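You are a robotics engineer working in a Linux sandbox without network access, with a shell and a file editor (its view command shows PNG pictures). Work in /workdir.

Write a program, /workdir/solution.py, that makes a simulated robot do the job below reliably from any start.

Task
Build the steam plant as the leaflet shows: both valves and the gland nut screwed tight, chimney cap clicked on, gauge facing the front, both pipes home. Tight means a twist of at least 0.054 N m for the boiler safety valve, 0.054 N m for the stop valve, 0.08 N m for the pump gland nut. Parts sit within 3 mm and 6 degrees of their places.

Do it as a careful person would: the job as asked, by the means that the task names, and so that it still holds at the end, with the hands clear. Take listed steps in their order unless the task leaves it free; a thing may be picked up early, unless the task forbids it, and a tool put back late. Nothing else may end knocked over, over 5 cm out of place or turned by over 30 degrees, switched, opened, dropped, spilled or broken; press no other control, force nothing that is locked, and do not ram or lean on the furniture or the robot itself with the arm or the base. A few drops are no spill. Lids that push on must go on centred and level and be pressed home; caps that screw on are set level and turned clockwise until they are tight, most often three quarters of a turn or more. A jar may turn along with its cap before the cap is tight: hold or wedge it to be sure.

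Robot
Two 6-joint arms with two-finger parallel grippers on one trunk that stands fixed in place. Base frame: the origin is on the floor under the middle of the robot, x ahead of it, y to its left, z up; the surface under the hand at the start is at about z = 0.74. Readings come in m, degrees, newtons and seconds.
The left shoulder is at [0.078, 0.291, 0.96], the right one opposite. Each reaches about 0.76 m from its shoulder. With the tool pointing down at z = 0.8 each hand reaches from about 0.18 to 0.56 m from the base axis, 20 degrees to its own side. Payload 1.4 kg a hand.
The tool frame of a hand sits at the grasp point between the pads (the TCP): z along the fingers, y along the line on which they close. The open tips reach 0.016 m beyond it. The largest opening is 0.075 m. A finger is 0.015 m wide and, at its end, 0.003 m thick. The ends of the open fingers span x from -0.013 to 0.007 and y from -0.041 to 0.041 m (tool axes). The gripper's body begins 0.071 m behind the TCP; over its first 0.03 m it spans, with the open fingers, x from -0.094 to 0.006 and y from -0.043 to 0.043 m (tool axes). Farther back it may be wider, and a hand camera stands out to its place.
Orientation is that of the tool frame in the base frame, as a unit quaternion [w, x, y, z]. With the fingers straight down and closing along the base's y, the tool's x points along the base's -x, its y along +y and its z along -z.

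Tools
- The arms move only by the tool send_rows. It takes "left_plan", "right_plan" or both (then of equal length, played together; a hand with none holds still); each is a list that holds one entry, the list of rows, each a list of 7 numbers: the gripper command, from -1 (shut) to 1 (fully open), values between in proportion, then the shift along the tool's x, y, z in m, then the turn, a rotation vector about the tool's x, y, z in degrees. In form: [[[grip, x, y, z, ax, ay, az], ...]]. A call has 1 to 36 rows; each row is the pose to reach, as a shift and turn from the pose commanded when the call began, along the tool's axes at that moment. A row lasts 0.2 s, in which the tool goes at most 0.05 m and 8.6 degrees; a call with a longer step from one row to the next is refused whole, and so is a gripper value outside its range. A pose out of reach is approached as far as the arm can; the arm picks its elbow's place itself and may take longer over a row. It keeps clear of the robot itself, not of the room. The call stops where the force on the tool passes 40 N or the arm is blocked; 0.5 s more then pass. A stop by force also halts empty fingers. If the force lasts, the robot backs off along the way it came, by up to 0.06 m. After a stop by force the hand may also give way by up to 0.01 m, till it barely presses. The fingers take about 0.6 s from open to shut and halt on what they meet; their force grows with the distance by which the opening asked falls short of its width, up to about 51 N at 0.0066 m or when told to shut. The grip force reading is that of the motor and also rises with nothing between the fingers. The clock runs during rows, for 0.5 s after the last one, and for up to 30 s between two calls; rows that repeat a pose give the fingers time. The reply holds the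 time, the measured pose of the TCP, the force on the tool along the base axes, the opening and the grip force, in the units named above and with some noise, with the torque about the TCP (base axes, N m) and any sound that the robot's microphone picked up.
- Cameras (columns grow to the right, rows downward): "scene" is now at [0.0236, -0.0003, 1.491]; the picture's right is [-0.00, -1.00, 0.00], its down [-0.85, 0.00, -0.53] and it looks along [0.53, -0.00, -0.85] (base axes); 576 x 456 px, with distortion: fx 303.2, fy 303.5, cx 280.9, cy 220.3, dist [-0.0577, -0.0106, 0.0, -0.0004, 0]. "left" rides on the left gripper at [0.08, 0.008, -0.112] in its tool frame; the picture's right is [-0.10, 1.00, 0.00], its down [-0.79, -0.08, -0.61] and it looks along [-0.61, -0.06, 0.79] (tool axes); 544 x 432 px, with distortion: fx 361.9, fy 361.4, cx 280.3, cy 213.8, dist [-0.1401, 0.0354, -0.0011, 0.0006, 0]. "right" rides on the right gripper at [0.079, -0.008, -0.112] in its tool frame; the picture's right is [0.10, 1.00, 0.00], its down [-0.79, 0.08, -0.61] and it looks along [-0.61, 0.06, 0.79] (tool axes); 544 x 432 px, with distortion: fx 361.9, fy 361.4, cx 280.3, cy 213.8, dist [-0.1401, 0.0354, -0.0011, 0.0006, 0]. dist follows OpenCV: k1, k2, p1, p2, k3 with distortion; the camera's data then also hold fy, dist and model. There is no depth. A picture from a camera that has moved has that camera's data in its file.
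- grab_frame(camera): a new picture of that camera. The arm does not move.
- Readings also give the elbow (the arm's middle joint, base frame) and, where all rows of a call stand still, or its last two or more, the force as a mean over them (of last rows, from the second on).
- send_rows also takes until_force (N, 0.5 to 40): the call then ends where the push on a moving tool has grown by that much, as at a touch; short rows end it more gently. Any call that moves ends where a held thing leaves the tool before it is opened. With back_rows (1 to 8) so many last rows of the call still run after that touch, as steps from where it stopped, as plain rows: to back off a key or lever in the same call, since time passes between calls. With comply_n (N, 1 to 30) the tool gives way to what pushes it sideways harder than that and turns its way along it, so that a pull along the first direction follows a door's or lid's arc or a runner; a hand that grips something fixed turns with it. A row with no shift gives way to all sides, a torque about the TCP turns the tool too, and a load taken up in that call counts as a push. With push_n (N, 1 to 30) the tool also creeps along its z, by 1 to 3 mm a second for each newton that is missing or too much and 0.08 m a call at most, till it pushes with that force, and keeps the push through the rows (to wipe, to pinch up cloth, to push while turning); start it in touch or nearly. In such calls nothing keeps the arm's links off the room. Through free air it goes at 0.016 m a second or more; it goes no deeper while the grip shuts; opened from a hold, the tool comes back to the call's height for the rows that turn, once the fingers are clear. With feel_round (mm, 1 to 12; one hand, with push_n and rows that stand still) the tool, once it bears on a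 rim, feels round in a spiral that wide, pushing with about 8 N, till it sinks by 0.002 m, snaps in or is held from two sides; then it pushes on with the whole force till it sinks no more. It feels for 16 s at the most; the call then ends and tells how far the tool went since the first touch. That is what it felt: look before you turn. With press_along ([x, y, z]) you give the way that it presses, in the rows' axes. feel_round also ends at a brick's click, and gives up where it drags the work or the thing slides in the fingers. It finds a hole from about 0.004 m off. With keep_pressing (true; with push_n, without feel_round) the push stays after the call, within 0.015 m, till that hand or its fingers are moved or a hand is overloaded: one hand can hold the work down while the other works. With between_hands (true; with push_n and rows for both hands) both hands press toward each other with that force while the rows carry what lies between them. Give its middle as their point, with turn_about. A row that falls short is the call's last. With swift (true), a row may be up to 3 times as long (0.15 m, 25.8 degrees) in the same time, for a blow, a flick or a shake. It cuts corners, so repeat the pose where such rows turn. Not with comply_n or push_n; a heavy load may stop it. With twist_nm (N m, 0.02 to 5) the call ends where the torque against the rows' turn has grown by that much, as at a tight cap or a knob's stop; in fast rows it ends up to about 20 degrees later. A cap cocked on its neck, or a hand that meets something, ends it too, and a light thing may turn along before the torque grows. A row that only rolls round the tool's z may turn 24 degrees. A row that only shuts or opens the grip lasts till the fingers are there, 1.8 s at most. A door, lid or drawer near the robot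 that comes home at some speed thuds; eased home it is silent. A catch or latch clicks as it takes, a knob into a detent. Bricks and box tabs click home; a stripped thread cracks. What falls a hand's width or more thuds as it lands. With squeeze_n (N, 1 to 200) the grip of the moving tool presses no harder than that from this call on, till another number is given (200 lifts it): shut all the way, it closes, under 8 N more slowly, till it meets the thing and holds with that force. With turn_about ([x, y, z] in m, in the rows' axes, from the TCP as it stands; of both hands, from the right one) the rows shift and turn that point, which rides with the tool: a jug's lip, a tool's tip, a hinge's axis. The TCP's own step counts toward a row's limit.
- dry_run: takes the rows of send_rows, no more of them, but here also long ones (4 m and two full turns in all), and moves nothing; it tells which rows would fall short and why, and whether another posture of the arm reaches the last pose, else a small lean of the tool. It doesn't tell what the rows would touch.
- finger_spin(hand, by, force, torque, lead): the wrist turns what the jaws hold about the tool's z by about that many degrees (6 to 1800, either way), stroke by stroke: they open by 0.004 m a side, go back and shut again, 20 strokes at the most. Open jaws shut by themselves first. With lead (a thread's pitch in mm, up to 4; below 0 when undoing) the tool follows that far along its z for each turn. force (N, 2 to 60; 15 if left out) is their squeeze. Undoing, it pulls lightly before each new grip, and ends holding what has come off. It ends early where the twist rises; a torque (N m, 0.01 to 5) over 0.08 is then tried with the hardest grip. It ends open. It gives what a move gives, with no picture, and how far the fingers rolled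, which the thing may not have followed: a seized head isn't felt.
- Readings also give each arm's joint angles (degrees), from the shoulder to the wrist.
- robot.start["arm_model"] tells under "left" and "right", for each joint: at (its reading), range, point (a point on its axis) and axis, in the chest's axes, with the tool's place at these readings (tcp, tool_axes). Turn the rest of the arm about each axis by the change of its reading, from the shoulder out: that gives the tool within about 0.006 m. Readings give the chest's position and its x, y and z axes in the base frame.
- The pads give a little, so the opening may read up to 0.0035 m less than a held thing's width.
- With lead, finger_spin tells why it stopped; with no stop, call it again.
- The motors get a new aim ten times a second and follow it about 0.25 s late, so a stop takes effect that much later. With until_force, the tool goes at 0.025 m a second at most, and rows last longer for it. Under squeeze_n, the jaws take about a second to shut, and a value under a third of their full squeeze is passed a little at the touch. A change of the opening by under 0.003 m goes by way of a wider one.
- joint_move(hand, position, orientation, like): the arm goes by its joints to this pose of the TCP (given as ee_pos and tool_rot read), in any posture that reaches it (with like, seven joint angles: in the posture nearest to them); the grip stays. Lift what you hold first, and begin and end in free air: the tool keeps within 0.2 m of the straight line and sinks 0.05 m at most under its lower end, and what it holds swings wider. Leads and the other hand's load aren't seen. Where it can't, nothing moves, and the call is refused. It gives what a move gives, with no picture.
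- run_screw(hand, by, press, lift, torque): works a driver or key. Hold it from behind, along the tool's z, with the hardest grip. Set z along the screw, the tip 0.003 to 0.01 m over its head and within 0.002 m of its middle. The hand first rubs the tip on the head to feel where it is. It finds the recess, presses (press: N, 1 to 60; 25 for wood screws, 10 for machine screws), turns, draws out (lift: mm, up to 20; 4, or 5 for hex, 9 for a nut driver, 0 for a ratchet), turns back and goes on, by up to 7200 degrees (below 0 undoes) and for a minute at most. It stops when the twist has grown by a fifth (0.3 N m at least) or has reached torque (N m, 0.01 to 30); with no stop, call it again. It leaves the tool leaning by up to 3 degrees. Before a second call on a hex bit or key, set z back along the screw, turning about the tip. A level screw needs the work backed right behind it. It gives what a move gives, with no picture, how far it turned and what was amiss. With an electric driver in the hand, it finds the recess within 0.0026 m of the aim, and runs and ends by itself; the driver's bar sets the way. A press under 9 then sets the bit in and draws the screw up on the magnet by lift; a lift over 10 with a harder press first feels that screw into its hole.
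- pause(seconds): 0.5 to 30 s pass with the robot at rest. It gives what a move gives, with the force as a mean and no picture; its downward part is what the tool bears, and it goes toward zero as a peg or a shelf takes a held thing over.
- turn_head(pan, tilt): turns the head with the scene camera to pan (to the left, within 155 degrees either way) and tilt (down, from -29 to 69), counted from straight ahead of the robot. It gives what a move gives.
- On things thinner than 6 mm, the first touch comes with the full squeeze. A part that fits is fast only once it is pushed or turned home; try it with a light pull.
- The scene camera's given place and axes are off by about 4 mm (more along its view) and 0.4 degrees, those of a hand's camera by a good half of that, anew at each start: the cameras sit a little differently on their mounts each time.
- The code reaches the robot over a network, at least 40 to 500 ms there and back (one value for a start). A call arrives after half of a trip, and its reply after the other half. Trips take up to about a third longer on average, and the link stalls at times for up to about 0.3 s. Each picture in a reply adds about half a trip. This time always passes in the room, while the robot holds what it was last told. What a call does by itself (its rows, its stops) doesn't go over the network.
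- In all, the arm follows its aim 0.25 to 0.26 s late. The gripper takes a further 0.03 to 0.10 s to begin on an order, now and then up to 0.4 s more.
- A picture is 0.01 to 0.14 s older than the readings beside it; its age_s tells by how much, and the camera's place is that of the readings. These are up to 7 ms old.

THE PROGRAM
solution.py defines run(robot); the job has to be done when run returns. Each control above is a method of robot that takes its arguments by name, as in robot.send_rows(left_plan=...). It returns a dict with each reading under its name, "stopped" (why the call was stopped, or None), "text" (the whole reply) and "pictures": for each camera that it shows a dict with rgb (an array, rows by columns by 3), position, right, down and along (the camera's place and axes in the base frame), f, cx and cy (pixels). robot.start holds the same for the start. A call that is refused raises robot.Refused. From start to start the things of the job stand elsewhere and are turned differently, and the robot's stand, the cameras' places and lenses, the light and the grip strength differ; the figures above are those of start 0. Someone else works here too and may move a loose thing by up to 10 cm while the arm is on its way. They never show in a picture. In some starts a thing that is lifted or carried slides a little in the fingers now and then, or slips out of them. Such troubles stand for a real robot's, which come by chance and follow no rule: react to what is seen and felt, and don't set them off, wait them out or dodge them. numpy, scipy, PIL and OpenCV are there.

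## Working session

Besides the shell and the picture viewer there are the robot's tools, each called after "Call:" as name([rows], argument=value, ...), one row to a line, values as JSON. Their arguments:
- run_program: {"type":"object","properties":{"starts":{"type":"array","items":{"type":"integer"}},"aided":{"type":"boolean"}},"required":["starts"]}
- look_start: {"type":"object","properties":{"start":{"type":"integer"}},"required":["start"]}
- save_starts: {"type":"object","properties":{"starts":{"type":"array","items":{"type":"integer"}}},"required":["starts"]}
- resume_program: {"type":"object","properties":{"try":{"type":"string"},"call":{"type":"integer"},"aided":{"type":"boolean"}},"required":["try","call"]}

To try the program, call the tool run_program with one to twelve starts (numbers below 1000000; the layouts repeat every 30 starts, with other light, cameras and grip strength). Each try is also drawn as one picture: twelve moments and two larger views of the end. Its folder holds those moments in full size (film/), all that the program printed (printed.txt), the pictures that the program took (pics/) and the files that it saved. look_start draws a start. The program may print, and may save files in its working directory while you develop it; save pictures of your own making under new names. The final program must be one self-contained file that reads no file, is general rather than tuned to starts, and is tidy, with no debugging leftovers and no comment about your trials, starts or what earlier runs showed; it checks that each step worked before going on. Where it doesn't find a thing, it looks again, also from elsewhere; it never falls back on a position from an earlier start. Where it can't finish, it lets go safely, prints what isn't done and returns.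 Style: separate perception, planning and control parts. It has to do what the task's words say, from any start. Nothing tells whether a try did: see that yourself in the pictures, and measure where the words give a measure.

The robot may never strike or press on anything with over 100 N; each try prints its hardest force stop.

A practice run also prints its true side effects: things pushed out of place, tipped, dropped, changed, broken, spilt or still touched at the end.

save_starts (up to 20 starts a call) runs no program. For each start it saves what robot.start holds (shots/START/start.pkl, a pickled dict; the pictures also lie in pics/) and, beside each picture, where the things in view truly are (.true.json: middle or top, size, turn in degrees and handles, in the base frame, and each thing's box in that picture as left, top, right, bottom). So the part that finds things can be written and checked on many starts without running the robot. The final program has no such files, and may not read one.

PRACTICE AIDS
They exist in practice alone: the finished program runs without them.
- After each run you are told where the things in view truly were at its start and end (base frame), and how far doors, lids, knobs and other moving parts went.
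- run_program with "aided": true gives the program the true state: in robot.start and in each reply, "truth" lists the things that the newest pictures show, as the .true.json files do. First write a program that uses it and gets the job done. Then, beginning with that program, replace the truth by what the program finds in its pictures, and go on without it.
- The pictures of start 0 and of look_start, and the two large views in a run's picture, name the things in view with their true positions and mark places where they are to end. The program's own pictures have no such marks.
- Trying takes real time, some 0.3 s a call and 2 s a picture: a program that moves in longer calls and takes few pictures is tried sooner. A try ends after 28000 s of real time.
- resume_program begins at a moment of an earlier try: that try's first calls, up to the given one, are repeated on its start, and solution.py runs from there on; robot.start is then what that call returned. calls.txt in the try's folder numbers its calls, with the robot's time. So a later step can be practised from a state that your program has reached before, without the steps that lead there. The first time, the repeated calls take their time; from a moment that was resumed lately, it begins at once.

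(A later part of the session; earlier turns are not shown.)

```bash
cd /workdir && wc -l src/*.py && cat dev/stub.txt && cat dev/inject.txt && ls runs | tail -15
```

```text
   129 src/00_geometry.py
   193 src/10_shape.py
   198 src/12_parts.py
    33 src/14_hand_shape.py
   149 src/16_kinds.py
   291 src/20_fit.py
    76 src/24_colour.py
   281 src/26_scene.py
   315 src/28_search.py
   156 src/30_arm.py
   198 src/32_space.py
   274 src/34_route.py
    65 src/36_sight.py
   271 src/40_hand.py
   324 src/42_pilot.py
   393 src/44_skills.py
   162 src/50_job.py
  3508 total
import sys; sys.path.insert(0,'/workdir/dev')
from harness import *
run=full
{142:{'wide pipe':.5},144:{'stop valve':.6,'lid':.5},131:{'gauge':.4,'cap':.6,'gland nut':.7},133:{'safety valve':.5,'chimney':.5,'narrow pipe':.5}}
029_start97
029_start98
029_start99
030_start112
030_start118
030_start128
030_start131
030_start133
030_start142
030_start144
030_start148
030_start93
030_start94
030_start97
030_start98
```

```bash
cd /workdir && cat src/50_job.py
```

```text
# =============================================================================
# The job
# =============================================================================

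MOST_LEGS, MOST_DEAD_ENDS, MOST_REPAIRS = 14, 3, 6


def first_look(rig):
    """Parks the arms out of the head's sight and finds the board."""
    for hand in rig.hands:
        hand.find_mount()
        hand.travel([posture(hand, PARK)], opening=0)
    for pan, tilt in (0, 54), (10, 46), (-10, 62):
        scene = Scene.from_overview(rig.overview(pan, tilt))
        if scene:
            return scene
    raise Trouble("the bedplate was not found")


@contextlib.contextmanager
def tolerated():
    """Reports trouble in a step that the job can go on without."""
    try:
        yield
    except Trouble as trouble:
        print(f"trouble: {trouble}")


class Builder:
    """Fits the parts in the leaflet's order, and gets over what goes wrong on the way."""

    def __init__(self, rig):
        self.rig, self.scene = rig, first_look(rig)
        self.pilot = Pilot(rig, self.scene)
        self.watcher = Watcher(self.pilot)
        self.fitted, self.doubtful = set(), []

    def router(self, kind, barred=()):
        return Router(self.scene, self.rig.hands, kind, barred)

    def carry_out(self, kind, leg, barred):
        """Makes a transfer. If it fails, the hand draws back and the grasp is barred."""
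        transfer = Transfer(self.watcher, kind, leg)
        try:
            transfer.run()
        except Trouble as trouble:
            self.rig.has_knocked |= transfer.has_touched
            if transfer.attempted is not None:
                barred.append((leg.hand, transfer.attempted))
            with tolerated():
                transfer.abandon(isinstance(trouble, Lost))
            raise

    def lay_down(self):
        """Empties the hands onto the board."""
        for body in [hand.load for hand in self.rig.hands if hand.load]:
            kind, barred = KINDS[body.name], []
            for _ in range(3):
                leg = body.parent and self.router(kind, barred).way_down(body)
                with tolerated():
                    if leg:
                        self.carry_out(kind, leg, barred)

    def early_leg(self, kind, barred):
        """A transfer that moves a part aside now, if the plant will stand in the way when its turn comes."""
        self.lay_down()
        body, future = self.scene.parts[kind.name], self.scene.foreseen(kind)
        late = Router(future, self.rig.hands, kind).first_leg(future.parts[kind.name])
        if late and late.cost < 3 * TRANSFER_COST or self.scene.near_seat(body):
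            return None
        early = self.router(kind, barred).first_leg(body, future)
        return early if early and (not late or early.cost < late.cost - 1.5) else None

    def next_leg(self, kind, barred):
        """The next transfer on a part's way to its seat; none while an earlier part is off its own."""
        if self.rig.has_knocked:
            self.watcher.review(self.doubtful)
        if self.missing()[0] != kind.name:
            return None
        leg = self.router(kind, barred).first_leg(self.scene.parts[kind.name])
        if leg is None:
            raise Lost(f"there is no way to take the {kind.name} to its seat")
        return leg

    def work_on(self, kind, choose):
        """Makes the transfers that are chosen for a part, and finds it again when it is lost."""
        barred, dead_ends, lost, dropped = [], 0, kind.name not in self.scene.parts, False
        for _ in range(MOST_LEGS):
            leg = None
            try:
                if lost:
                    self.lay_down()
                    self.watcher.find_again(kind)
                if dropped:
                    self.prepare()
                lost = dropped = False
                leg = not self.scene.is_seated(kind) and choose(kind, barred)
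                if not leg:
                    return
                self.carry_out(kind, leg, barred)
            except Trouble as trouble:
                print(f"trouble: {trouble}")
                lost, dropped = lost or isinstance(trouble, (Lost, Unseen)), dropped or isinstance(trouble, Dropped)
                dead_ends += leg is None
            if dead_ends == MOST_DEAD_ENDS:
                return

    def prepare(self):
        """Finds the loose parts, and moves aside those that could not be reached later."""
        self.watcher.take_stock()
        for kind in KINDS.values():
            self.work_on(kind, self.early_leg)
            self.lay_down()

    def fit(self, kind):
        """Fits a part, or puts one right that has been disturbed."""
        is_repair = kind.name in self.fitted
        self.lay_down()
        if not (is_repair and self.watcher.confirm(kind, []) or self.scene.is_pinned(kind)):
            self.work_on(kind, self.next_leg)
        if self.scene.is_seated(kind):
            self.fitted.add(kind.name)
            self.rig.has_knocked |= is_repair
        elif self.missing()[0] == kind.name:
            self.lay_down()
            body = self.scene.parts.get(kind.name)
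            if not (is_repair and body and self.scene.near_seat(body)):
                raise Trouble(f"the {kind.name} could not be fitted")
            self.scene.attach(kind)
            self.doubtful.append(kind.name)

    def build(self):
        """Fits the first part that is missing, till a last look finds none."""
        self.prepare()
        for _ in range(len(KINDS) + 2 * MOST_REPAIRS):
            if not self.missing():
                self.watcher.review(self.doubtful)
            if not self.missing():
                return
            self.fit(KINDS[self.missing()[0]])

    def finish(self):
        """Lets go, draws the arms back and returns the parts that are not surely fitted."""
        self.lay_down()
        for hand in self.rig.hands:
            with tolerated():
                self.pilot.park(hand)
        return self.doubtful + self.missing()

    def missing(self):
        return [name for name, kind in KINDS.items() if not self.scene.is_seated(kind)]


def run(robot):
    missing = list(KINDS)
    with tolerated():
        builder = Builder(Rig(robot))
        with tolerated():
            builder.build()
        missing = builder.finish()
    print(f"not fitted: {', '.join(missing)}" if missing else "the steam plant is built")
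```

```bash
cd /workdir && cat src/42_pilot.py
```

```text
# =============================================================================
# Control: moving about and looking
# =============================================================================

# Poses of the left tool (x, y, z, heading, pitch); the right one mirrors them.
PARK = (0.22, 0.5, 1.02, 50, 10)
SURVEY = [(0.25, 0.36, 0.98, 15, -5), (0.24, 0.12, 0.97, -45, -5), (0.30, 0.20, 1.0, -20, 12),
          (0.44, 0.14, 0.98, -30, 22), (0.40, 0.17, 0.97, 50, 12), (0.46, 0.38, 1.0, 10, 22),
          (0.37, 0.50, 0.97, -65, 10)]
SURVEY_CHANGES = [(0, 0, 0, 0, 0), (0, 0.04, 0.02, -10, 6), (0.01, -0.04, 0, 10, 8)]
WORK_AREA = (0.2, -0.62), (0.86, 0.7)
SEARCH_ORDER = ("boiler", "firebox", "tank", "pump", "wide pipe", "narrow pipe", "lid", "chimney", "ram",
                "gauge", "burner", "strainer", "cap", "gland nut", "stop valve", "safety valve")
LEAST_SIGHT, FAIR_SIGHT = 0.42, 0.66
WIDE_WAYS, NARROW_WAYS = ((1, 0), (0.55, 0), (1, 60)), ((0.55, 200), (0.28, 400))
HOLD_SHIFT, HOLD_TURN = np.array([1.5, 0.8, 1.5]) * MM, np.array([1.5, 3, 2]) * DEG
PADS = np.array([0, 0, 8]) * MM
SEAT_SHIFT, SEAT_TURN = 2.3 * MM, 4 * DEG


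def posture(hand, spot):
    x, y, z, yaw, pitch = spot
    sign = 1 if hand.side == "left" else -1
    return hand.model.solve(pose(tool_rotation(sign * yaw * DEG, pitch * DEG), (x, sign * y, z)))


def is_same(one, other):
    return one.name == other.name and np.linalg.norm(one.middle - other.middle) < 15 * MM


def mishaps(kind):
    """How a part may stand beside its seat: tilted, up on its pins, or swung about one of them."""
    sides = [sign * axis for axis in (X_AXIS, Y_AXIS) for sign in (1, -1)]
    places = [shift(z=3 * MM) @ turn(side, 8 * DEG) for side in sides]
    places += [shift(*(6 * MM * side + min(kind.entry, 8) * MM * UP)) for side in sides]
    if kind.symmetry != ROUND:
        places += [turn(UP, yaw * DEG, share * kind.shape.high[1] * Y_AXIS)
                   for yaw in (10, -10, 20, -20, 30, -30) for share in (0, 0.85, -0.85)]
    return places


class Pilot:
    """Takes the arms from place to place, clear of the scene and of each other."""

    def __init__(self, rig, scene):
        self.rig, self.scene = rig, scene

    def carried(self, hand):
        return [body for body in self.scene.parts.values() if hand.frame in body.chain()]

    def space(self):
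        return Space(self.scene, [body for hand in self.rig.hands for body in self.carried(hand)])

    def clouds(self, hand, opening):
        """Points on the gripper, at its widest, and on its load; and points between its fingers."""
        widest = max(hand.opening, opening or 0)
        loads = [carry(inverse(hand.pose) @ body.world, thinned(body.shape.skin, 5 * MM))
                 for body in self.carried(hand)]
        return np.vstack([gripper_cloud(hand.model, widest), *loads]), swept_fingers(0, widest)

    def drive(self, hand, path, pace, opening, space):
        """Travels a path. The jaws move on the way, unless they would sweep near something."""
        is_late = opening is not None and abs(opening - hand.opening) > 2 * MM and space.measure(
            hand.model.tool(path[:len(path) // 2 + 1:2]), swept_fingers(hand.opening, opening))[0].min() < 5 * MM
        hand.travel(path, pace, None if is_late else opening)
        if is_late:
            hand.grip(opening)

    def try_go(self, hand, goal, opening=None, ways=WIDE_WAYS):
        other, space = self.rig.other(hand), self.space()
        if arm_gap(hand.model, goal, other.model, other.angles) < ARM_GAP / 2:
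            return False
        for berth, detours in ways:
            path = plan_path(space, hand.model, hand.angles, goal, self.clouds(hand, opening),
                             other.model, other.angles, LOADED_CRUISE if hand.load else CRUISE, berth, detours)
            if path is not None:
                with contextlib.suppress(Blocked):
                    self.drive(hand, path, np.sqrt(berth) * (0.7 if hand.load else 1.0), opening, space)
                    return True
                break
        return False

    def go(self, hand, goal, opening=None):
        """Gets to a posture, if need be by a narrow way. Returns whether the other arm had to be parked."""
        if self.try_go(hand, goal, opening):
            return False
        other = self.rig.other(hand)
        self.try_go(other, posture(other, PARK))
        if not self.try_go(hand, goal, opening, WIDE_WAYS + NARROW_WAYS):
            raise Trouble(f"no clear path for the {hand.side} arm")
        return True

    def make_room(self, hand, tools):
        """Parks the other arm if it is near any of the poses that a hand is about to take."""
        other = self.rig.other(hand)
        if arm_gap(hand.model, hand.model.solve(tools), other.model, other.angles).min() < 1.5 * ARM_GAP:
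            self.park(other)

    def park(self, hand):
        self.go(hand, posture(hand, PARK))

    def post(self, hand, marks, hiding, other_path=(), eyes=(), slope=30 * DEG, along=None):
        """Brings a hand to where its camera shows the marks. Returns whether it got there."""
        other = self.rig.other(hand)
        goal = plan_view(self.space(), hand, marks, hiding, other.model, [other.angles, *other_path], eyes, slope, along)
        return goal is not None and self.try_go(hand, goal, WIDEST)


class Watcher:
    """Takes the pictures that keep the scene true."""

    def __init__(self, pilot):
        self.pilot, self.rig, self.scene = pilot, pilot.rig, pilot.scene
        self.doubted, self.sights, self.surveys = [], {}, 0

    def look(self, hand, loose=None):
        view = hand.look()
        if self.scene.register(view) or loose and self.scene.register(view, loose):
            hand.anchor(view)
        return view

    def survey(self):
        """Pictures of the whole table, from both hands and the head; each time from a little elsewhere."""
        views, change = [], np.array(SURVEY_CHANGES[self.surveys % len(SURVEY_CHANGES)])
        self.surveys += 1
        for hand in self.rig.hands:
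            for spot in SURVEY:
                goal = posture(hand, spot + change)
                if hand.model.leeway(goal) > 0 and self.pilot.try_go(hand, goal, 0):
                    views.append(self.look(hand))
            self.pilot.park(hand)
        for pan in (20, -20):
            views.append(self.rig.overview(pan, 50))
            self.scene.register(views[-1])
        return views

    def find_parts(self, names, views, area=WORK_AREA):
        for name in names:
            self.scene.parts.pop(name, None)
        finder = Finder(self.scene, views, *area)
        phantoms = [one for one, other in itertools.combinations(self.doubted, 2)
                    if one.name in names and is_same(one, other)]
        for body in [*self.scene.parts.values(), *phantoms]:
            finder.exclude(body)
        for name in sorted(names, key=SEARCH_ORDER.index):
            body = finder.find(KINDS[name])
            if body:
                self.scene.note(body)
                self.sights[name] = list(views)
                finder.exclude(body)

    def take_stock(self):
        """Surveys the table, and searches for the loose parts that are not surely where they were."""
        views, parts = self.survey(), self.scene.parts
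        loose = [body for body in parts.values() if body.parent is None and not self.scene.near_seat(body)]
        judge = loose and Judge(self.scene, views)
        rated = by_quality(judge.best_of(KINDS[body.name], [body.local]) for body in loose)
        for body in rated:
            self.scene.note(body)
            self.sights[body.name] = views
        unsure = {body.name: body for body in rated if body.quality < SURE_QUALITY}
        self.find_parts([name for name in KINDS if name in unsure or name not in parts], views)
        for name, body in unsure.items():
            self.scene.note(by_quality([body, parts.get(name)])[0])

    def refit(self, body, views):
        """Fits a part that stands on the plant to pictures, and rates it."""
        body.loosen_about(body.local[:3, 3], information(2.5 * MM, 4 * DEG))
        outlines, _ = fit([(view, body) for view in views], [body],
                          [other for other in self.scene.bodies() if other.name != body.name])
        body.quality = edge_support(outlines.values())
        return body

    def refind(self, body, views):
        """A copy of a resting part, fitted to pictures."""
        if not self.scene.near_seat(body):
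            return Judge(self.scene, views).follow(body)
        return self.refit(Body(body.name, body.shape, body.local), views)

    def sight(self, hand, body):
        """Refits a resting part to a new picture, and to earlier ones if they agree. A poor fit is doubted once."""
        view = self.look(hand, body)
        earlier = [other for other in self.sights.pop(body.name, []) if other.is_placed and view.is_placed]
        earlier = earlier and best_views(earlier, body, neighbours(body, self.scene.bodies()), 2)
        found = self.refind(body, [view, *earlier])
        if earlier and found.quality < SURE_QUALITY:
            alone = self.refind(body, [view])
            if alone.quality > found.quality + 0.12:
                found, earlier = alone, []
        body.local, body.quality = found.local, found.quality
        is_new = not self.scene.near_seat(body) and not any(is_same(body, other) for other in self.doubted)
        if body.quality < (FAIR_SIGHT if is_new else LEAST_SIGHT):
            self.doubted.append(copy.copy(body))
            raise Lost(f"the {body.name} is not where it was")
        self.sights[body.name] = [view, *earlier]

    def find_in_hand(self, body, views, slack):
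        """Fits a held part to pictures; unless it looks right, tries how it may have slid, swung or spun."""
        expected, down = body.local, -views[0].tool.world[2, :3] * [1, 0, 1]
        places = [shift(*(drop * MM * down)) @ turn(Y_AXIS, swing * DEG, PADS) @ expected
                  for drop in (0, 4, 8, 12, 17) for swing in (0, 12, -12, 25, -25)]
        if KINDS[body.name].symmetry != ROUND:
            places += [expected @ turn(UP, spin * DEG) for spin in (13, -13)]
            places += [turn(X_AXIS, roll * DEG, PADS) @ expected for roll in (7, -7, 14, -14)]
        trials = []
        for place in places:
            body.local, scale = place, 2 if trials else slack
            body.loosen_about(np.zeros(3), information(scale * HOLD_SHIFT, scale * HOLD_TURN))
            outlines, _ = fit([(view, body) for view in views], [body], self.scene.bodies(), (6, 4, 2, 1))
            support, count = edge_support(outlines.values()), sum(map(len, outlines.values()))
            trials.append(((support - 0.4) * count + (0 if trials else 10 + 0.06 * count / slack),
                           body.local, body.prior, body.info))
            if len(trials) == 1 and support > 0.55 + 0.08 * slack:
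                break
        _, body.local, body.prior, body.info = max(trials, key=lambda trial: trial[0])

    def measure(self, hand, observer, base=None, slack=1.0, earlier=()):
        """Fits the hand's load, the hand and the part's base to pictures from the hands."""
        body, views = hand.load, [*(self.look(eye) for eye in (hand, observer) if eye), *earlier]
        body.parent = views[0].tool
        self.find_in_hand(body, views, slack)
        free = [body, *views]
        if base in self.scene.seated:
            free.append(base.loosen(information(0.5 * MM, 0.5 * DEG), KINDS[base.name].seat_pose))
        pairs = [(view, body) for view in views] + [p for view in views for p in self.scene.landmarks(view)]
        outlines, _ = fit(pairs, free, self.scene.bodies(), (1.5, 1, 0.7))
        hand.anchor(views[0])
        body.parent = hand.frame
        body.quality = edge_support(outlines[view, body] for view in views)
        return views

    def shows_seated(self, kind, views):
        """Whether pictures show a part on its seat. It is left at the pose that they show."""
        body = self.scene.parts[kind.name]
        seat = self.scene.seat_like(kind, body.world)

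        def better(best, places, by):
            rival = by_quality(self.refit(Body(kind.name, kind.shape, place), views) for place in places)[0]
            return rival if best is None or rival.quality > best.quality + by else best

        best = better(better(None, [seat], 0), [body.world], 0.03)
        if best.quality < LEAST_QUALITY and not kind.well:
            best = better(best, [seat @ mishap for mishap in mishaps(kind)], 0.12)
            best = better(best, [best.local], 0.02)
        self.scene.detach(body)
        body.local, body.quality = best.local, best.quality
        miss = twist_between(self.scene.seat_like(kind, body.world), body.world)
        return (body.quality > LEAST_SIGHT and np.linalg.norm(miss[:3]) < SEAT_SHIFT
                and np.linalg.norm(miss[3:]) < SEAT_TURN)

    def close_ups(self, kind):
        """Pictures of a part's seat from two sides."""
        marks = carry(self.scene.seat_of(kind), thinned(kind.shape.skin, 8 * MM))
        marks = marks[marks[:, 2] > marks[:, 2].max() - 15 * MM] if kind.well else marks
        hiding, views = self.scene.bodies([self.scene.parts.get(kind.name)]), []
        for hand in [hand for hand in self.rig.hands * 2 if not hand.load]:
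            if len(views) < 2 and self.pilot.post(hand, marks, hiding + self.rig.other(hand).bodies(),
                                                  eyes=[view.world[:3, 3] for view in views],
                                                  slope=(70 if kind.well else 35) * DEG):
                views.append(self.look(hand))
        return views

    def confirm(self, kind, views):
        """Notes a part as seated if these pictures, or else close-ups, show it so."""
        if self.shows_seated(kind, views) or self.shows_seated(kind, views + self.close_ups(kind)):
            self.scene.attach(kind)
        return self.scene.is_seated(kind)

    def review(self, skipped=()):
        """Checks that the parts which can be seen are still on their seats."""
        self.rig.has_knocked = False
        kinds = [kind for kind in KINDS.values() if self.scene.is_seated(kind)]
        views = [view for kind in kinds if kind.name in ("boiler", "pump") for view in self.close_ups(kind)]
        for kind in kinds:
            if kind.name not in (*ENCLOSED, *skipped) and self.scene.board in self.scene.base_of(kind).chain():
                self.confirm(kind, views)

    def look_around(self, spot):
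        """Pictures of the table around a spot, from both hands and the head."""
        around = np.arange(12) * np.pi / 6
        marks = np.c_[spot[:2] + 0.1 * np.c_[np.cos(around), np.sin(around)], np.full(12, BOARD_TOP + 0.02)]
        views = []
        for hand in sorted(self.rig.hands, key=lambda hand: -hand.model.base[1, 3] * spot[1])[::-1]:
            for slope in 75 * DEG, 45 * DEG:
                eyes = [view.world[:3, 3] for view in views]
                if self.pilot.post(hand, marks, self.scene.seated, eyes=eyes, slope=slope):
                    views.append(self.look(hand))
            self.pilot.park(hand)
        views.append(self.rig.overview(heading(spot) / DEG, 50))
        self.scene.register(views[-1])
        return views

    def find_again(self, kind):
        """Looks for a part around where it last was, then on its seat, then all over the table."""
        name, parts, boiler = kind.name, self.scene.parts, KINDS["boiler"]
        last, views, found, is_home = parts.get(name), [], [], False

        def search(area):
            self.find_parts([name], views, area)
            return by_quality(found + [parts.pop(name, None)])

        if last:
            views = self.look_around(last.middle)
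            if self.scene.is_seated(boiler) and np.linalg.norm((last.middle - parts["boiler"].middle)[:2]) < 0.08:
                views += self.close_ups(boiler)
            found = search((last.middle[:2] - 0.16, last.middle[:2] + 0.16))
        if last and self.scene.near_seat(last) and not (found and found[0].quality > 0.8):
            parts[name] = last
            is_home = self.shows_seated(kind, self.close_ups(kind))
            if is_home or last.quality > LEAST_QUALITY:
                last.quality += COLOUR_CREDIT
                found = by_quality(found + [last])
        if not found or found[0].quality < SURE_QUALITY:
            if found:
                parts[name] = found[0]
            views += self.survey()
            found = search(WORK_AREA)
        if not found:
            self.doubted = []
            raise Lost(f"the {name} is nowhere to be seen")
        self.scene.note(found[0])
        if found[0] is last and is_home and self.scene.is_fast(kind):
            self.scene.attach(kind)
```

```bash
cd /workdir && cat src/44_skills.py
```

```text
# =============================================================================
# Control: picking, placing and fastening
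# =============================================================================

STIR_ROWS, STIR_RADIUS, STIR_SWING, STIR_FORCE = 20, 1.5 * MM, 3.5 * DEG, 2.5
SLIDE_FORCE, SLIDE_STEP, LONG_ENTRY = 1.2, 8 * MM, 15 * MM
STROKE_TURNS = np.arange(96, -97, -8) * DEG
SCREW_GAP, GAP_DOUBT, THREAD_LEAD = 0.8 * MM, 0.6 * MM, MM / (2 * np.pi)
SAFE_SLIP, OVERTURN = 5 * MM, 500 * DEG
RUNNING_SQUEEZE, TIGHT_SQUEEZE, IDLE_TWIST = 14, 28, 0.05


def stand_off(space, hand, near, cloud):
    """The pose from which a pose near a grasp is best approached, and to which the hand draws back."""
    options = [shift(z=up) @ near @ shift(z=-back)
               for up, back in ((0, 0.06), (0.03, 0.03), (0.06, 0), (0, 0.03), (0.03, 0), (0, 0.01))]

    def worth(option):
        angles = hand.model.solve(option)
        return sum(min(spare, 0) for spare in (
            space.room(straight(near, option), cloud).min() - 10 * MM, space.forearm_gap(hand.model, angles) - 10 * MM,
            stand_gap(hand.model, option) - STAND_GAP, hand.model.leeway(angles) - DEG))

    return max(options, key=worth)


def stirred(poses, point, radius, swing):
    """The poses with a circling and a swinging about the upright through a point laid over them."""
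    rows = np.arange(len(poses))
    fade = np.minimum(rows[::-1] / 3, 1)
    circle = radius * fade * np.exp(2j * np.pi * rows / 9)
    yaws = swing * fade * np.sin(np.pi * rows / 2)
    return np.array([shift(step.real, step.imag) @ turn(UP, yaw, carry(tool, point)) @ tool
                     for step, yaw, tool in zip(circle, yaws, poses)])


class Transfer:
    """Carries out one leg of a part's route."""

    def __init__(self, watcher, kind, leg):
        self.watcher, self.pilot, self.scene = watcher, watcher.pilot, watcher.scene
        self.kind, self.leg, self.hand, self.station = kind, leg, leg.hand, leg.station
        self.body = self.scene.parts[kind.name]
        self.entry = self.station.entry
        self.rim = kind.rim if self.station.final else self.entry
        self.thread, self.shy = np.array([kind.thread, kind.shy]) * MM * self.station.final
        self.observer, self.is_at, self.is_in, self.has_touched = None, None, False, False
        self.attempted = self.body.world @ leg.pick

    def run(self):
        captive = self.scene.is_captive(self.body)
        if captive:
            self.resume()
        else:
            if not self.hand.load:
                self.pick()
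            self.bring()
        self.has_touched = self.station.final
        self.insert() if self.entry else self.press(1.0)
        self.is_in = True
        if self.thread:
            self.screw(captive)
        if self.shy:
            self.hand.move(self.goal(self.shy))
            self.hand.settle(self.goal(self.shy), MM, self.foot)
        if self.station.final:
            self.scene.fastened.add(self.kind.name)
        self.release()
        if self.station.final:
            self.confirm()

    def abandon(self, lost):
        """Takes the hand out after a mishap: up with its load, or else open and back."""
        hand = self.hand
        if hand.load and not (lost or self.is_in):
            rise = self.rim + HOVER - self.offset[2]
            if rise > 3 * MM and np.hypot(*self.offset[:2]) < 30 * MM:
                hand.head_for(shift(z=rise) @ hand.pose)
        elif hand.load or self.is_at:
            self.release()

    # Where things are

    def respin(self, place, like):
        return spun_like(place, like) if self.kind.symmetry == ROUND else place

    @property
    def target(self):
        place = self.station.place
        return self.scene.seat_like(self.kind, place) if self.station.final else place

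    def goal(self, height=0.0):
        """The tool's pose that holds the part at a height over its station."""
        return shift(z=height) @ self.target @ inverse(self.body.local)

    def swung(self, angle, height):
        """The tool's pose in the planned grasp, swung about the part's axis."""
        return shift(z=height) @ self.target @ turn(UP, angle) @ self.leg.put

    @property
    def foot(self):
        return self.body.local[:3, 3]

    @property
    def offset(self):
        """How high the part is over its station, and how far aside where it enters."""
        miss = (self.body.world - self.target)[:3]
        return miss[:, 3] + max(self.entry - miss[2, 3], 0) * miss[:, 2] * [1, 1, 0]

    def is_sunk(self):
        depth, aside = self.entry - self.offset[2], np.hypot(*self.offset[:2])
        return ((4 * MM if self.entry > LONG_ENTRY else 2.2 * MM) < depth < self.entry + 3 * MM
                and aside < np.interp(depth, (7 * MM, 14 * MM), (4.5 * MM, 8 * MM)))

    def is_tighter(self, tool, planned, opening):
        """Whether the hand has markedly less room in a pose than in the one that was planned."""
        model, space = self.hand.model, Space(self.scene, [self.body])
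        now, before = crowding(space, model, np.array([tool, planned]), gripper_cloud(model, opening))
        return now > before + 1.5 and differ(tool, planned, 2 * MM, 2 * DEG)

    def measure(self, slack, earlier=()):
        """Finds out how the part lies in the jaws; deep in a well, only where the hand is."""
        self.hand.check_hold()
        if self.station.final and self.kind.well and self.offset[2] < self.kind.well * MM / 2:
            return [self.watcher.look(self.hand)]
        base = self.scene.base_of(self.kind) if self.station.final else None
        views = self.watcher.measure(self.hand, self.observer, base, slack if self.observer else slack / 2, earlier)
        self.body.local = self.respin(self.body.local, inverse(self.leg.put))
        if self.body.quality < 0.35 and not self.is_sunk():
            raise Unseen(f"the {self.body.name} is not seen in the hand")
        if not self.is_in and differ(self.leg.put, inverse(self.body.local), 6 * MM, 10 * DEG):
            self.attempted = None
            raise Trouble(f"the {self.body.name} has shifted in the jaws")
        return views

    # The steps

    def take_hold(self, grip, planned):
        """Closes the jaws on the part, which was planned to be at a pose, looking at it on the way."""
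        hand, body = self.hand, self.body
        opening = open_for(self.leg.width, self.leg.origin.play)

        def grasp(back=0.0):
            return self.respin(body.local, planned) @ grip @ shift(z=-back)

        def sight():
            self.watcher.sight(hand, body)
            if differ(planned @ grip, grasp(), 9 * MM, 8 * DEG) or self.is_tighter(grasp(), planned @ grip, opening):
                self.attempted = None
                raise Trouble(f"the {body.name} lies otherwise than planned")

        start = stand_off(self.pilot.space(), hand, grasp(BACK_OFF), gripper_cloud(hand.model, opening))
        self.pilot.make_room(hand, np.array([start, grasp(), shift(z=self.leg.origin.lift) @ grasp()]))
        self.pilot.go(hand, hand.model.solve(start), opening)
        sight()
        hand.move(grasp(BACK_OFF), 0.7)
        sight()
        self.is_at = self.leg.origin
        del self.watcher.sights[body.name]
        hand.move(grasp(BACK_OFF - 10 * MM))
        hand.settle(grasp(BACK_OFF - 10 * MM), 2.5 * MM)
        hand.move(grasp(7 * MM))
        hand.move(grasp())
        hand.settle(grasp(), 1.2 * MM)
        held = inverse(hand.pose) @ body.local
        hand.grip(0)
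        if not hand.holds(self.leg.width):
            raise Lost(f"the jaws missed the {body.name}")
        body.local, body.parent = self.respin(held, inverse(self.leg.put)), hand.frame
        hand.load, hand.load_width, hand.lead_samples = body, self.leg.width, 0

    def pick(self):
        """Takes the part and lifts it: out of a holder or seat along its own axis."""
        way = self.body.local[:3, 2] if self.leg.origin.lift > LIFT and self.body.local[2, 2] > 0.85 else UP
        self.take_hold(self.leg.pick, self.body.local)
        self.scene.fastened.discard(self.kind.name)
        lifted = shift(*(way * self.leg.origin.lift)) @ self.hand.pose
        self.hand.head_for(lifted)
        if (lifted - self.hand.pose)[2, 3] > 5 * MM:
            self.hand.head_for(lifted)

    def resume(self):
        """Takes hold of a part that has caught on its seat, to go on fastening it."""
        self.attempted = self.station.place @ self.leg.put
        self.take_hold(self.leg.put, self.target)
        self.is_at, self.is_in = self.station, True
        self.post_observer()
        self.measure(2)

    def post(self, observer, eyes=()):
        """Brings a hand to where it sees the part go in; with eyes, from another side than theirs."""
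        hand, hover = self.hand, self.goal(self.rim + HOVER)
        tools = [hover, self.goal(), self.goal() @ shift(z=-0.09), self.goal(0.06) @ shift(z=-BACK_OFF)]
        if self.thread:
            tools += [self.swung(angle, 0) for angle in self.stroke_range()[::3]]
        path = hand.model.solve(np.array(tools))
        marks = carry(shift(z=self.rim + 3 * MM) @ self.target, thinned(self.kind.shape.skin, 8 * MM))
        hiding = self.scene.bodies([self.body]) + arm_bodies(hand.model, path[0], hand.opening)
        if eyes:
            return self.pilot.post(observer, marks, hiding, eyes=eyes)
        return self.pilot.post(observer, marks, hiding, path, [carry(hover, hand.model.mount[:3, 3])],
                               along=hover[:3, 1])

    def post_observer(self):
        """Has the other hand watch, or else keep out of the way."""
        other = self.pilot.rig.other(self.hand)
        self.observer = other if self.post(other) else None
        if not self.observer:
            self.pilot.park(other)

    def check_base(self, views):
        """Looks closer at the part that this one goes onto, if the pictures do not bear it out."""
        base = self.scene.base_of(self.kind)
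        outlines = [Outline(view, base, self.scene.bodies()) for view in views]
        if base in self.scene.seated and sum(map(len, outlines)) > 40 and edge_support(outlines) < LEAST_SIGHT:
            if not self.watcher.confirm(KINDS[base.name], views):
                self.attempted = None
                raise Trouble(f"the {base.name} has left its seat")
            self.post_observer()
            self.measure(1)

    def triangulate(self, views):
        """Measures with the observer's picture from a second side, if the hand's own does not show the foot."""
        foot, observer = self.body.world[:3, 3], self.observer
        if observer and len(views) > 1 and not views[0].contains(views[0].project(foot)):
            if self.post(observer, [views[1].world[:3, 3]]):
                second = self.watcher.look(observer)
                self.post_observer()
                self.measure(1, [second] * second.is_placed)

    def bring(self):
        """Carries the part to above its station, with the other hand watching."""
        self.attempted = self.station.place @ self.leg.put
        self.body.local = self.respin(self.body.local, inverse(self.leg.put))
        self.post_observer()
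        self.hand.check_hold()
        if self.pilot.go(self.hand, self.hand.model.solve(self.goal(self.rim + HOVER))) or not self.observer:
            self.post_observer()
        self.is_at = self.station
        views = self.measure(2)
        if self.station.final:
            self.check_base(views)
        if self.entry:
            self.triangulate(views)
        if self.is_tighter(self.goal(), self.swung(0, 0), open_for(self.leg.width, self.station.play)):
            self.attempted = None
            raise Trouble(f"the {self.body.name} is held otherwise than planned")

    def touch_down(self):
        hand, entry = self.hand, self.entry
        if self.offset[2] < entry + 2 * MM:
            hand.head_for(shift(z=entry + 6 * MM - self.offset[2]) @ hand.pose)
        if self.offset[2] > self.rim + 9 * MM > entry + 9 * MM:
            hand.move(self.goal(self.rim + 3 * MM))
        hand.move(self.goal(entry + 7 * MM))
        hand.move(self.goal(entry + 3 * MM))
        hand.settle(self.goal(entry + 2.5 * MM), 1.5 * MM, self.foot, tries=2)
        hand.bear(np.array([self.goal(entry - 1.5 * MM)] * 3), np.ones(3), self.foot)

    def stir(self, centre):
        """Rubs the part about on the rim of its station, so that it may find its way in."""
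        poses = [shift(*centre) @ self.goal(min(self.offset[2], self.entry))] * STIR_ROWS
        self.hand.bear(stirred(poses, self.foot, STIR_RADIUS, STIR_SWING),
                       np.minimum(np.arange(STIR_ROWS) / 8, 1) * STIR_FORCE, self.foot, 0.5 * (self.entry > LONG_ENTRY))

    def slide(self):
        """Lowers the part through a long bore, a step at a time. Returns whether it followed."""
        while self.offset[2] > LONG_ENTRY:
            top = self.offset[2]
            poses = [self.goal(height) for height in np.linspace(top - 2 * MM, top - SLIDE_STEP, 5)]
            self.hand.bear(stirred(poses, self.foot, MM, 0), np.full(5, SLIDE_FORCE / 2), self.foot, 1.0)
            if self.offset[2] > top - 0.4 * SLIDE_STEP:
                return False
        return True

    def press(self, force):
        """Slides the part down, presses it onto its station and eases off."""
        gentle, clicks = min(force, SLIDE_FORCE), self.pilot.rig.clicks
        heights = np.linspace(self.offset[2], self.shy, int(abs(self.offset[2] - self.shy) / (3 * MM)) + 3)
        poses = np.array([self.goal(height) for height in np.r_[heights, np.full(7, self.shy)]])
        forces = np.r_[np.full(len(heights), gentle), np.linspace(gentle, force, 5), force, force]
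        with contextlib.suppress(Blocked):
            self.hand.bear(stirred(poses, self.foot, MM, 1.5 * DEG) if self.entry else poses, forces, self.foot,
                           0.4 * (self.entry > LONG_ENTRY))
            if force > gentle:
                self.hand.bear(poses[-2:], [force / 2, gentle], self.foot)
        if self.kind.clicks and self.station.final and self.pilot.rig.clicks > clicks:
            self.scene.fastened.add(self.kind.name)

    def insert(self):
        """Works the part down into its station: till it clicks, is home, or rests on its thread."""
        kind, seating = self.kind, self.station.final and not self.shy
        force, centre, allowed = kind.press if seating else SLIDE_FORCE, np.zeros(3), 1.3 * MM
        for attempt in range(9):
            if not self.is_sunk():
                if attempt % 3 == 0 or np.hypot(*self.offset[:2]) > 4.5 * MM:
                    self.touch_down()
                    centre = np.zeros(3)
                self.stir(centre)
            pressing = self.is_sunk() and not self.thread and self.slide()
            if pressing:
                self.press(force)
                if seating and kind.clicks and (self.scene.is_fast(kind) or force > 2 * kind.press):
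                    return
                force += 0.4 * kind.press * (seating and kind.clicks)
            self.measure(0.4 if self.is_sunk() else 1)
            is_down = self.offset[2] < self.thread + self.shy + allowed and np.hypot(*self.offset[:2]) < 2.5 * MM
            if is_down and not (seating and kind.clicks):
                return
            allowed = min(allowed + 0.4 * MM * pressing, SEAT_SHIFT)
            centre = np.clip(centre - 0.7 * self.offset * [1, 1, 0], -4 * MM, 4 * MM)
        raise Trouble(f"the {self.body.name} does not go in")

    def stroke_range(self):
        """The turns about the part's axis, highest first, through which the hand can swing freely."""
        model, middle = self.hand.model, len(STROKE_TURNS) // 2
        tools = np.array([self.swung(angle, 0) for angle in STROKE_TURNS])
        room = self.pilot.space().room(tools, gripper_cloud(model, open_for(self.leg.width)))
        angles = model.solve(tools)
        free = (model.leeway(angles) > 4 * DEG) & (model.elbow_leeway(angles) > 0.7 * STEADY_ELBOW) & (room > 2 * MM)
        free |= (STROKE_TURNS <= 0) & (STROKE_TURNS > -self.station.stroke)
        runs = np.cumsum(~free)
        return STROKE_TURNS[free & (runs == runs[middle])]

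    def regrip(self, swing, start, gap, squeeze, look):
        """Opens the jaws, swings them back to the start of a stroke and shuts them on the part again."""
        hand = self.hand
        hand.relax()
        hand.grip(open_for(self.leg.width))
        angles = np.linspace(swing, start, int(abs(start - swing) / ROW_TURN) + 2)
        tools = np.array([self.swung(angle, gap) for angle in angles])
        hand.follow(hand.solve(tools), 1.0)
        if look:
            self.watcher.look(hand)
        if hand.settle(tools[-1], 1.2 * MM, tries=5) > 4 * MM:
            raise Trouble(f"the jaws do not get back to the {self.body.name}")
        hand.grip(0, squeeze)
        self.body.local = self.respin(inverse(hand.pose) @ shift(z=gap) @ self.target, inverse(self.leg.put))

    def stroke(self, length, gap, force):
        """Turns the part clockwise and follows it down its thread, by gap at the most."""
        axis = self.body.world[:3, 3]
        poses = [shift(z=-min(angle * THREAD_LEAD, gap)) @ turn(UP, -angle, axis) @ self.hand.pose
                 for angle in np.linspace(0, length, int(length / ROW_TURN) + 2)[1:]]
        self.hand.bear(np.array(poses), np.full(len(poses), force), self.foot)

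    def screw(self, resumed):
        """Runs the part down in long strokes, then turns on in short ones till the jaws slip on it."""
        turns, short = self.stroke_range(), 2 * SAFE_SLIP / self.leg.width
        start, swing, needed = 0.0, None, IDLE_TWIST + 1.3 * self.kind.twist
        self.hand.grip(0, RUNNING_SQUEEZE)
        for attempt in range(3):
            gap, doubt = (min(self.offset[2], self.thread), GAP_DOUBT) if resumed else (self.thread, 0)
            twists = [0, 0, 0]
            while gap + doubt > -OVERTURN * THREAD_LEAD and np.median(twists[-3:]) < needed:
                length = np.clip((gap - doubt) / THREAD_LEAD, short, turns[0] - turns[-1])
                squeeze = RUNNING_SQUEEZE if length > short else TIGHT_SQUEEZE + 8 * attempt
                if swing is not None:
                    last, start = start, np.clip(length / 2, turns[-1] + length, turns[0])
                    self.regrip(swing, start, max(gap, 0), squeeze, abs(start - last) > 10 * DEG)
                length = min(length, start - turns[-1])
                self.stroke(length, max(gap, 0), 1.5 * (swing is None))
                twists.append(self.hand.twist * (squeeze > RUNNING_SQUEEZE))
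                gap, swing = gap - length * THREAD_LEAD, start - length
            self.hand.relax()
            self.measure(2)
            if self.offset[2] < SCREW_GAP and (np.median(twists[-3:]) > needed or attempt == 2):
                return
            resumed = True
        raise Trouble(f"the {self.body.name} does not screw down")

    def release(self):
        """Lets go and draws back: along the fingers, but straight up out of a well."""
        hand, body, play = self.hand, self.body, self.is_at.play if self.is_at else JAW_PLAY
        with contextlib.suppress(Trouble):
            hand.relax()
        self.scene.detach(body)
        if self.is_in and self.station.final and self.kind.is_fastener:
            body.local = shift(z=np.clip(self.offset[2], 0, self.thread)) @ self.target
        hand.load, opening = None, open_for(self.leg.width, play)
        hand.grip(opening)
        if hand.opening < opening - 0.8 * MM:
            hand.grip(hand.opening - MM)
        back, up = hand.pose @ shift(z=-BACK_OFF), shift(z=BACK_OFF) @ hand.pose
        hand.head_for(up if play < JAW_PLAY or hand.reaches(up) > hand.reaches(back) else back)
        self.is_at = None
        hand.head_for(stand_off(Space(self.scene, [body]), hand, hand.pose, gripper_cloud(hand.model, opening)), 0.7)

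    def confirm(self):
        watcher, kind = self.watcher, self.kind
        if not watcher.confirm(kind, [watcher.look(eye) for eye in (self.hand, self.observer) if eye]):
            raise (Trouble if self.body.quality > LEAST_SIGHT else Lost)(f"the {kind.name} is not on its seat")
```

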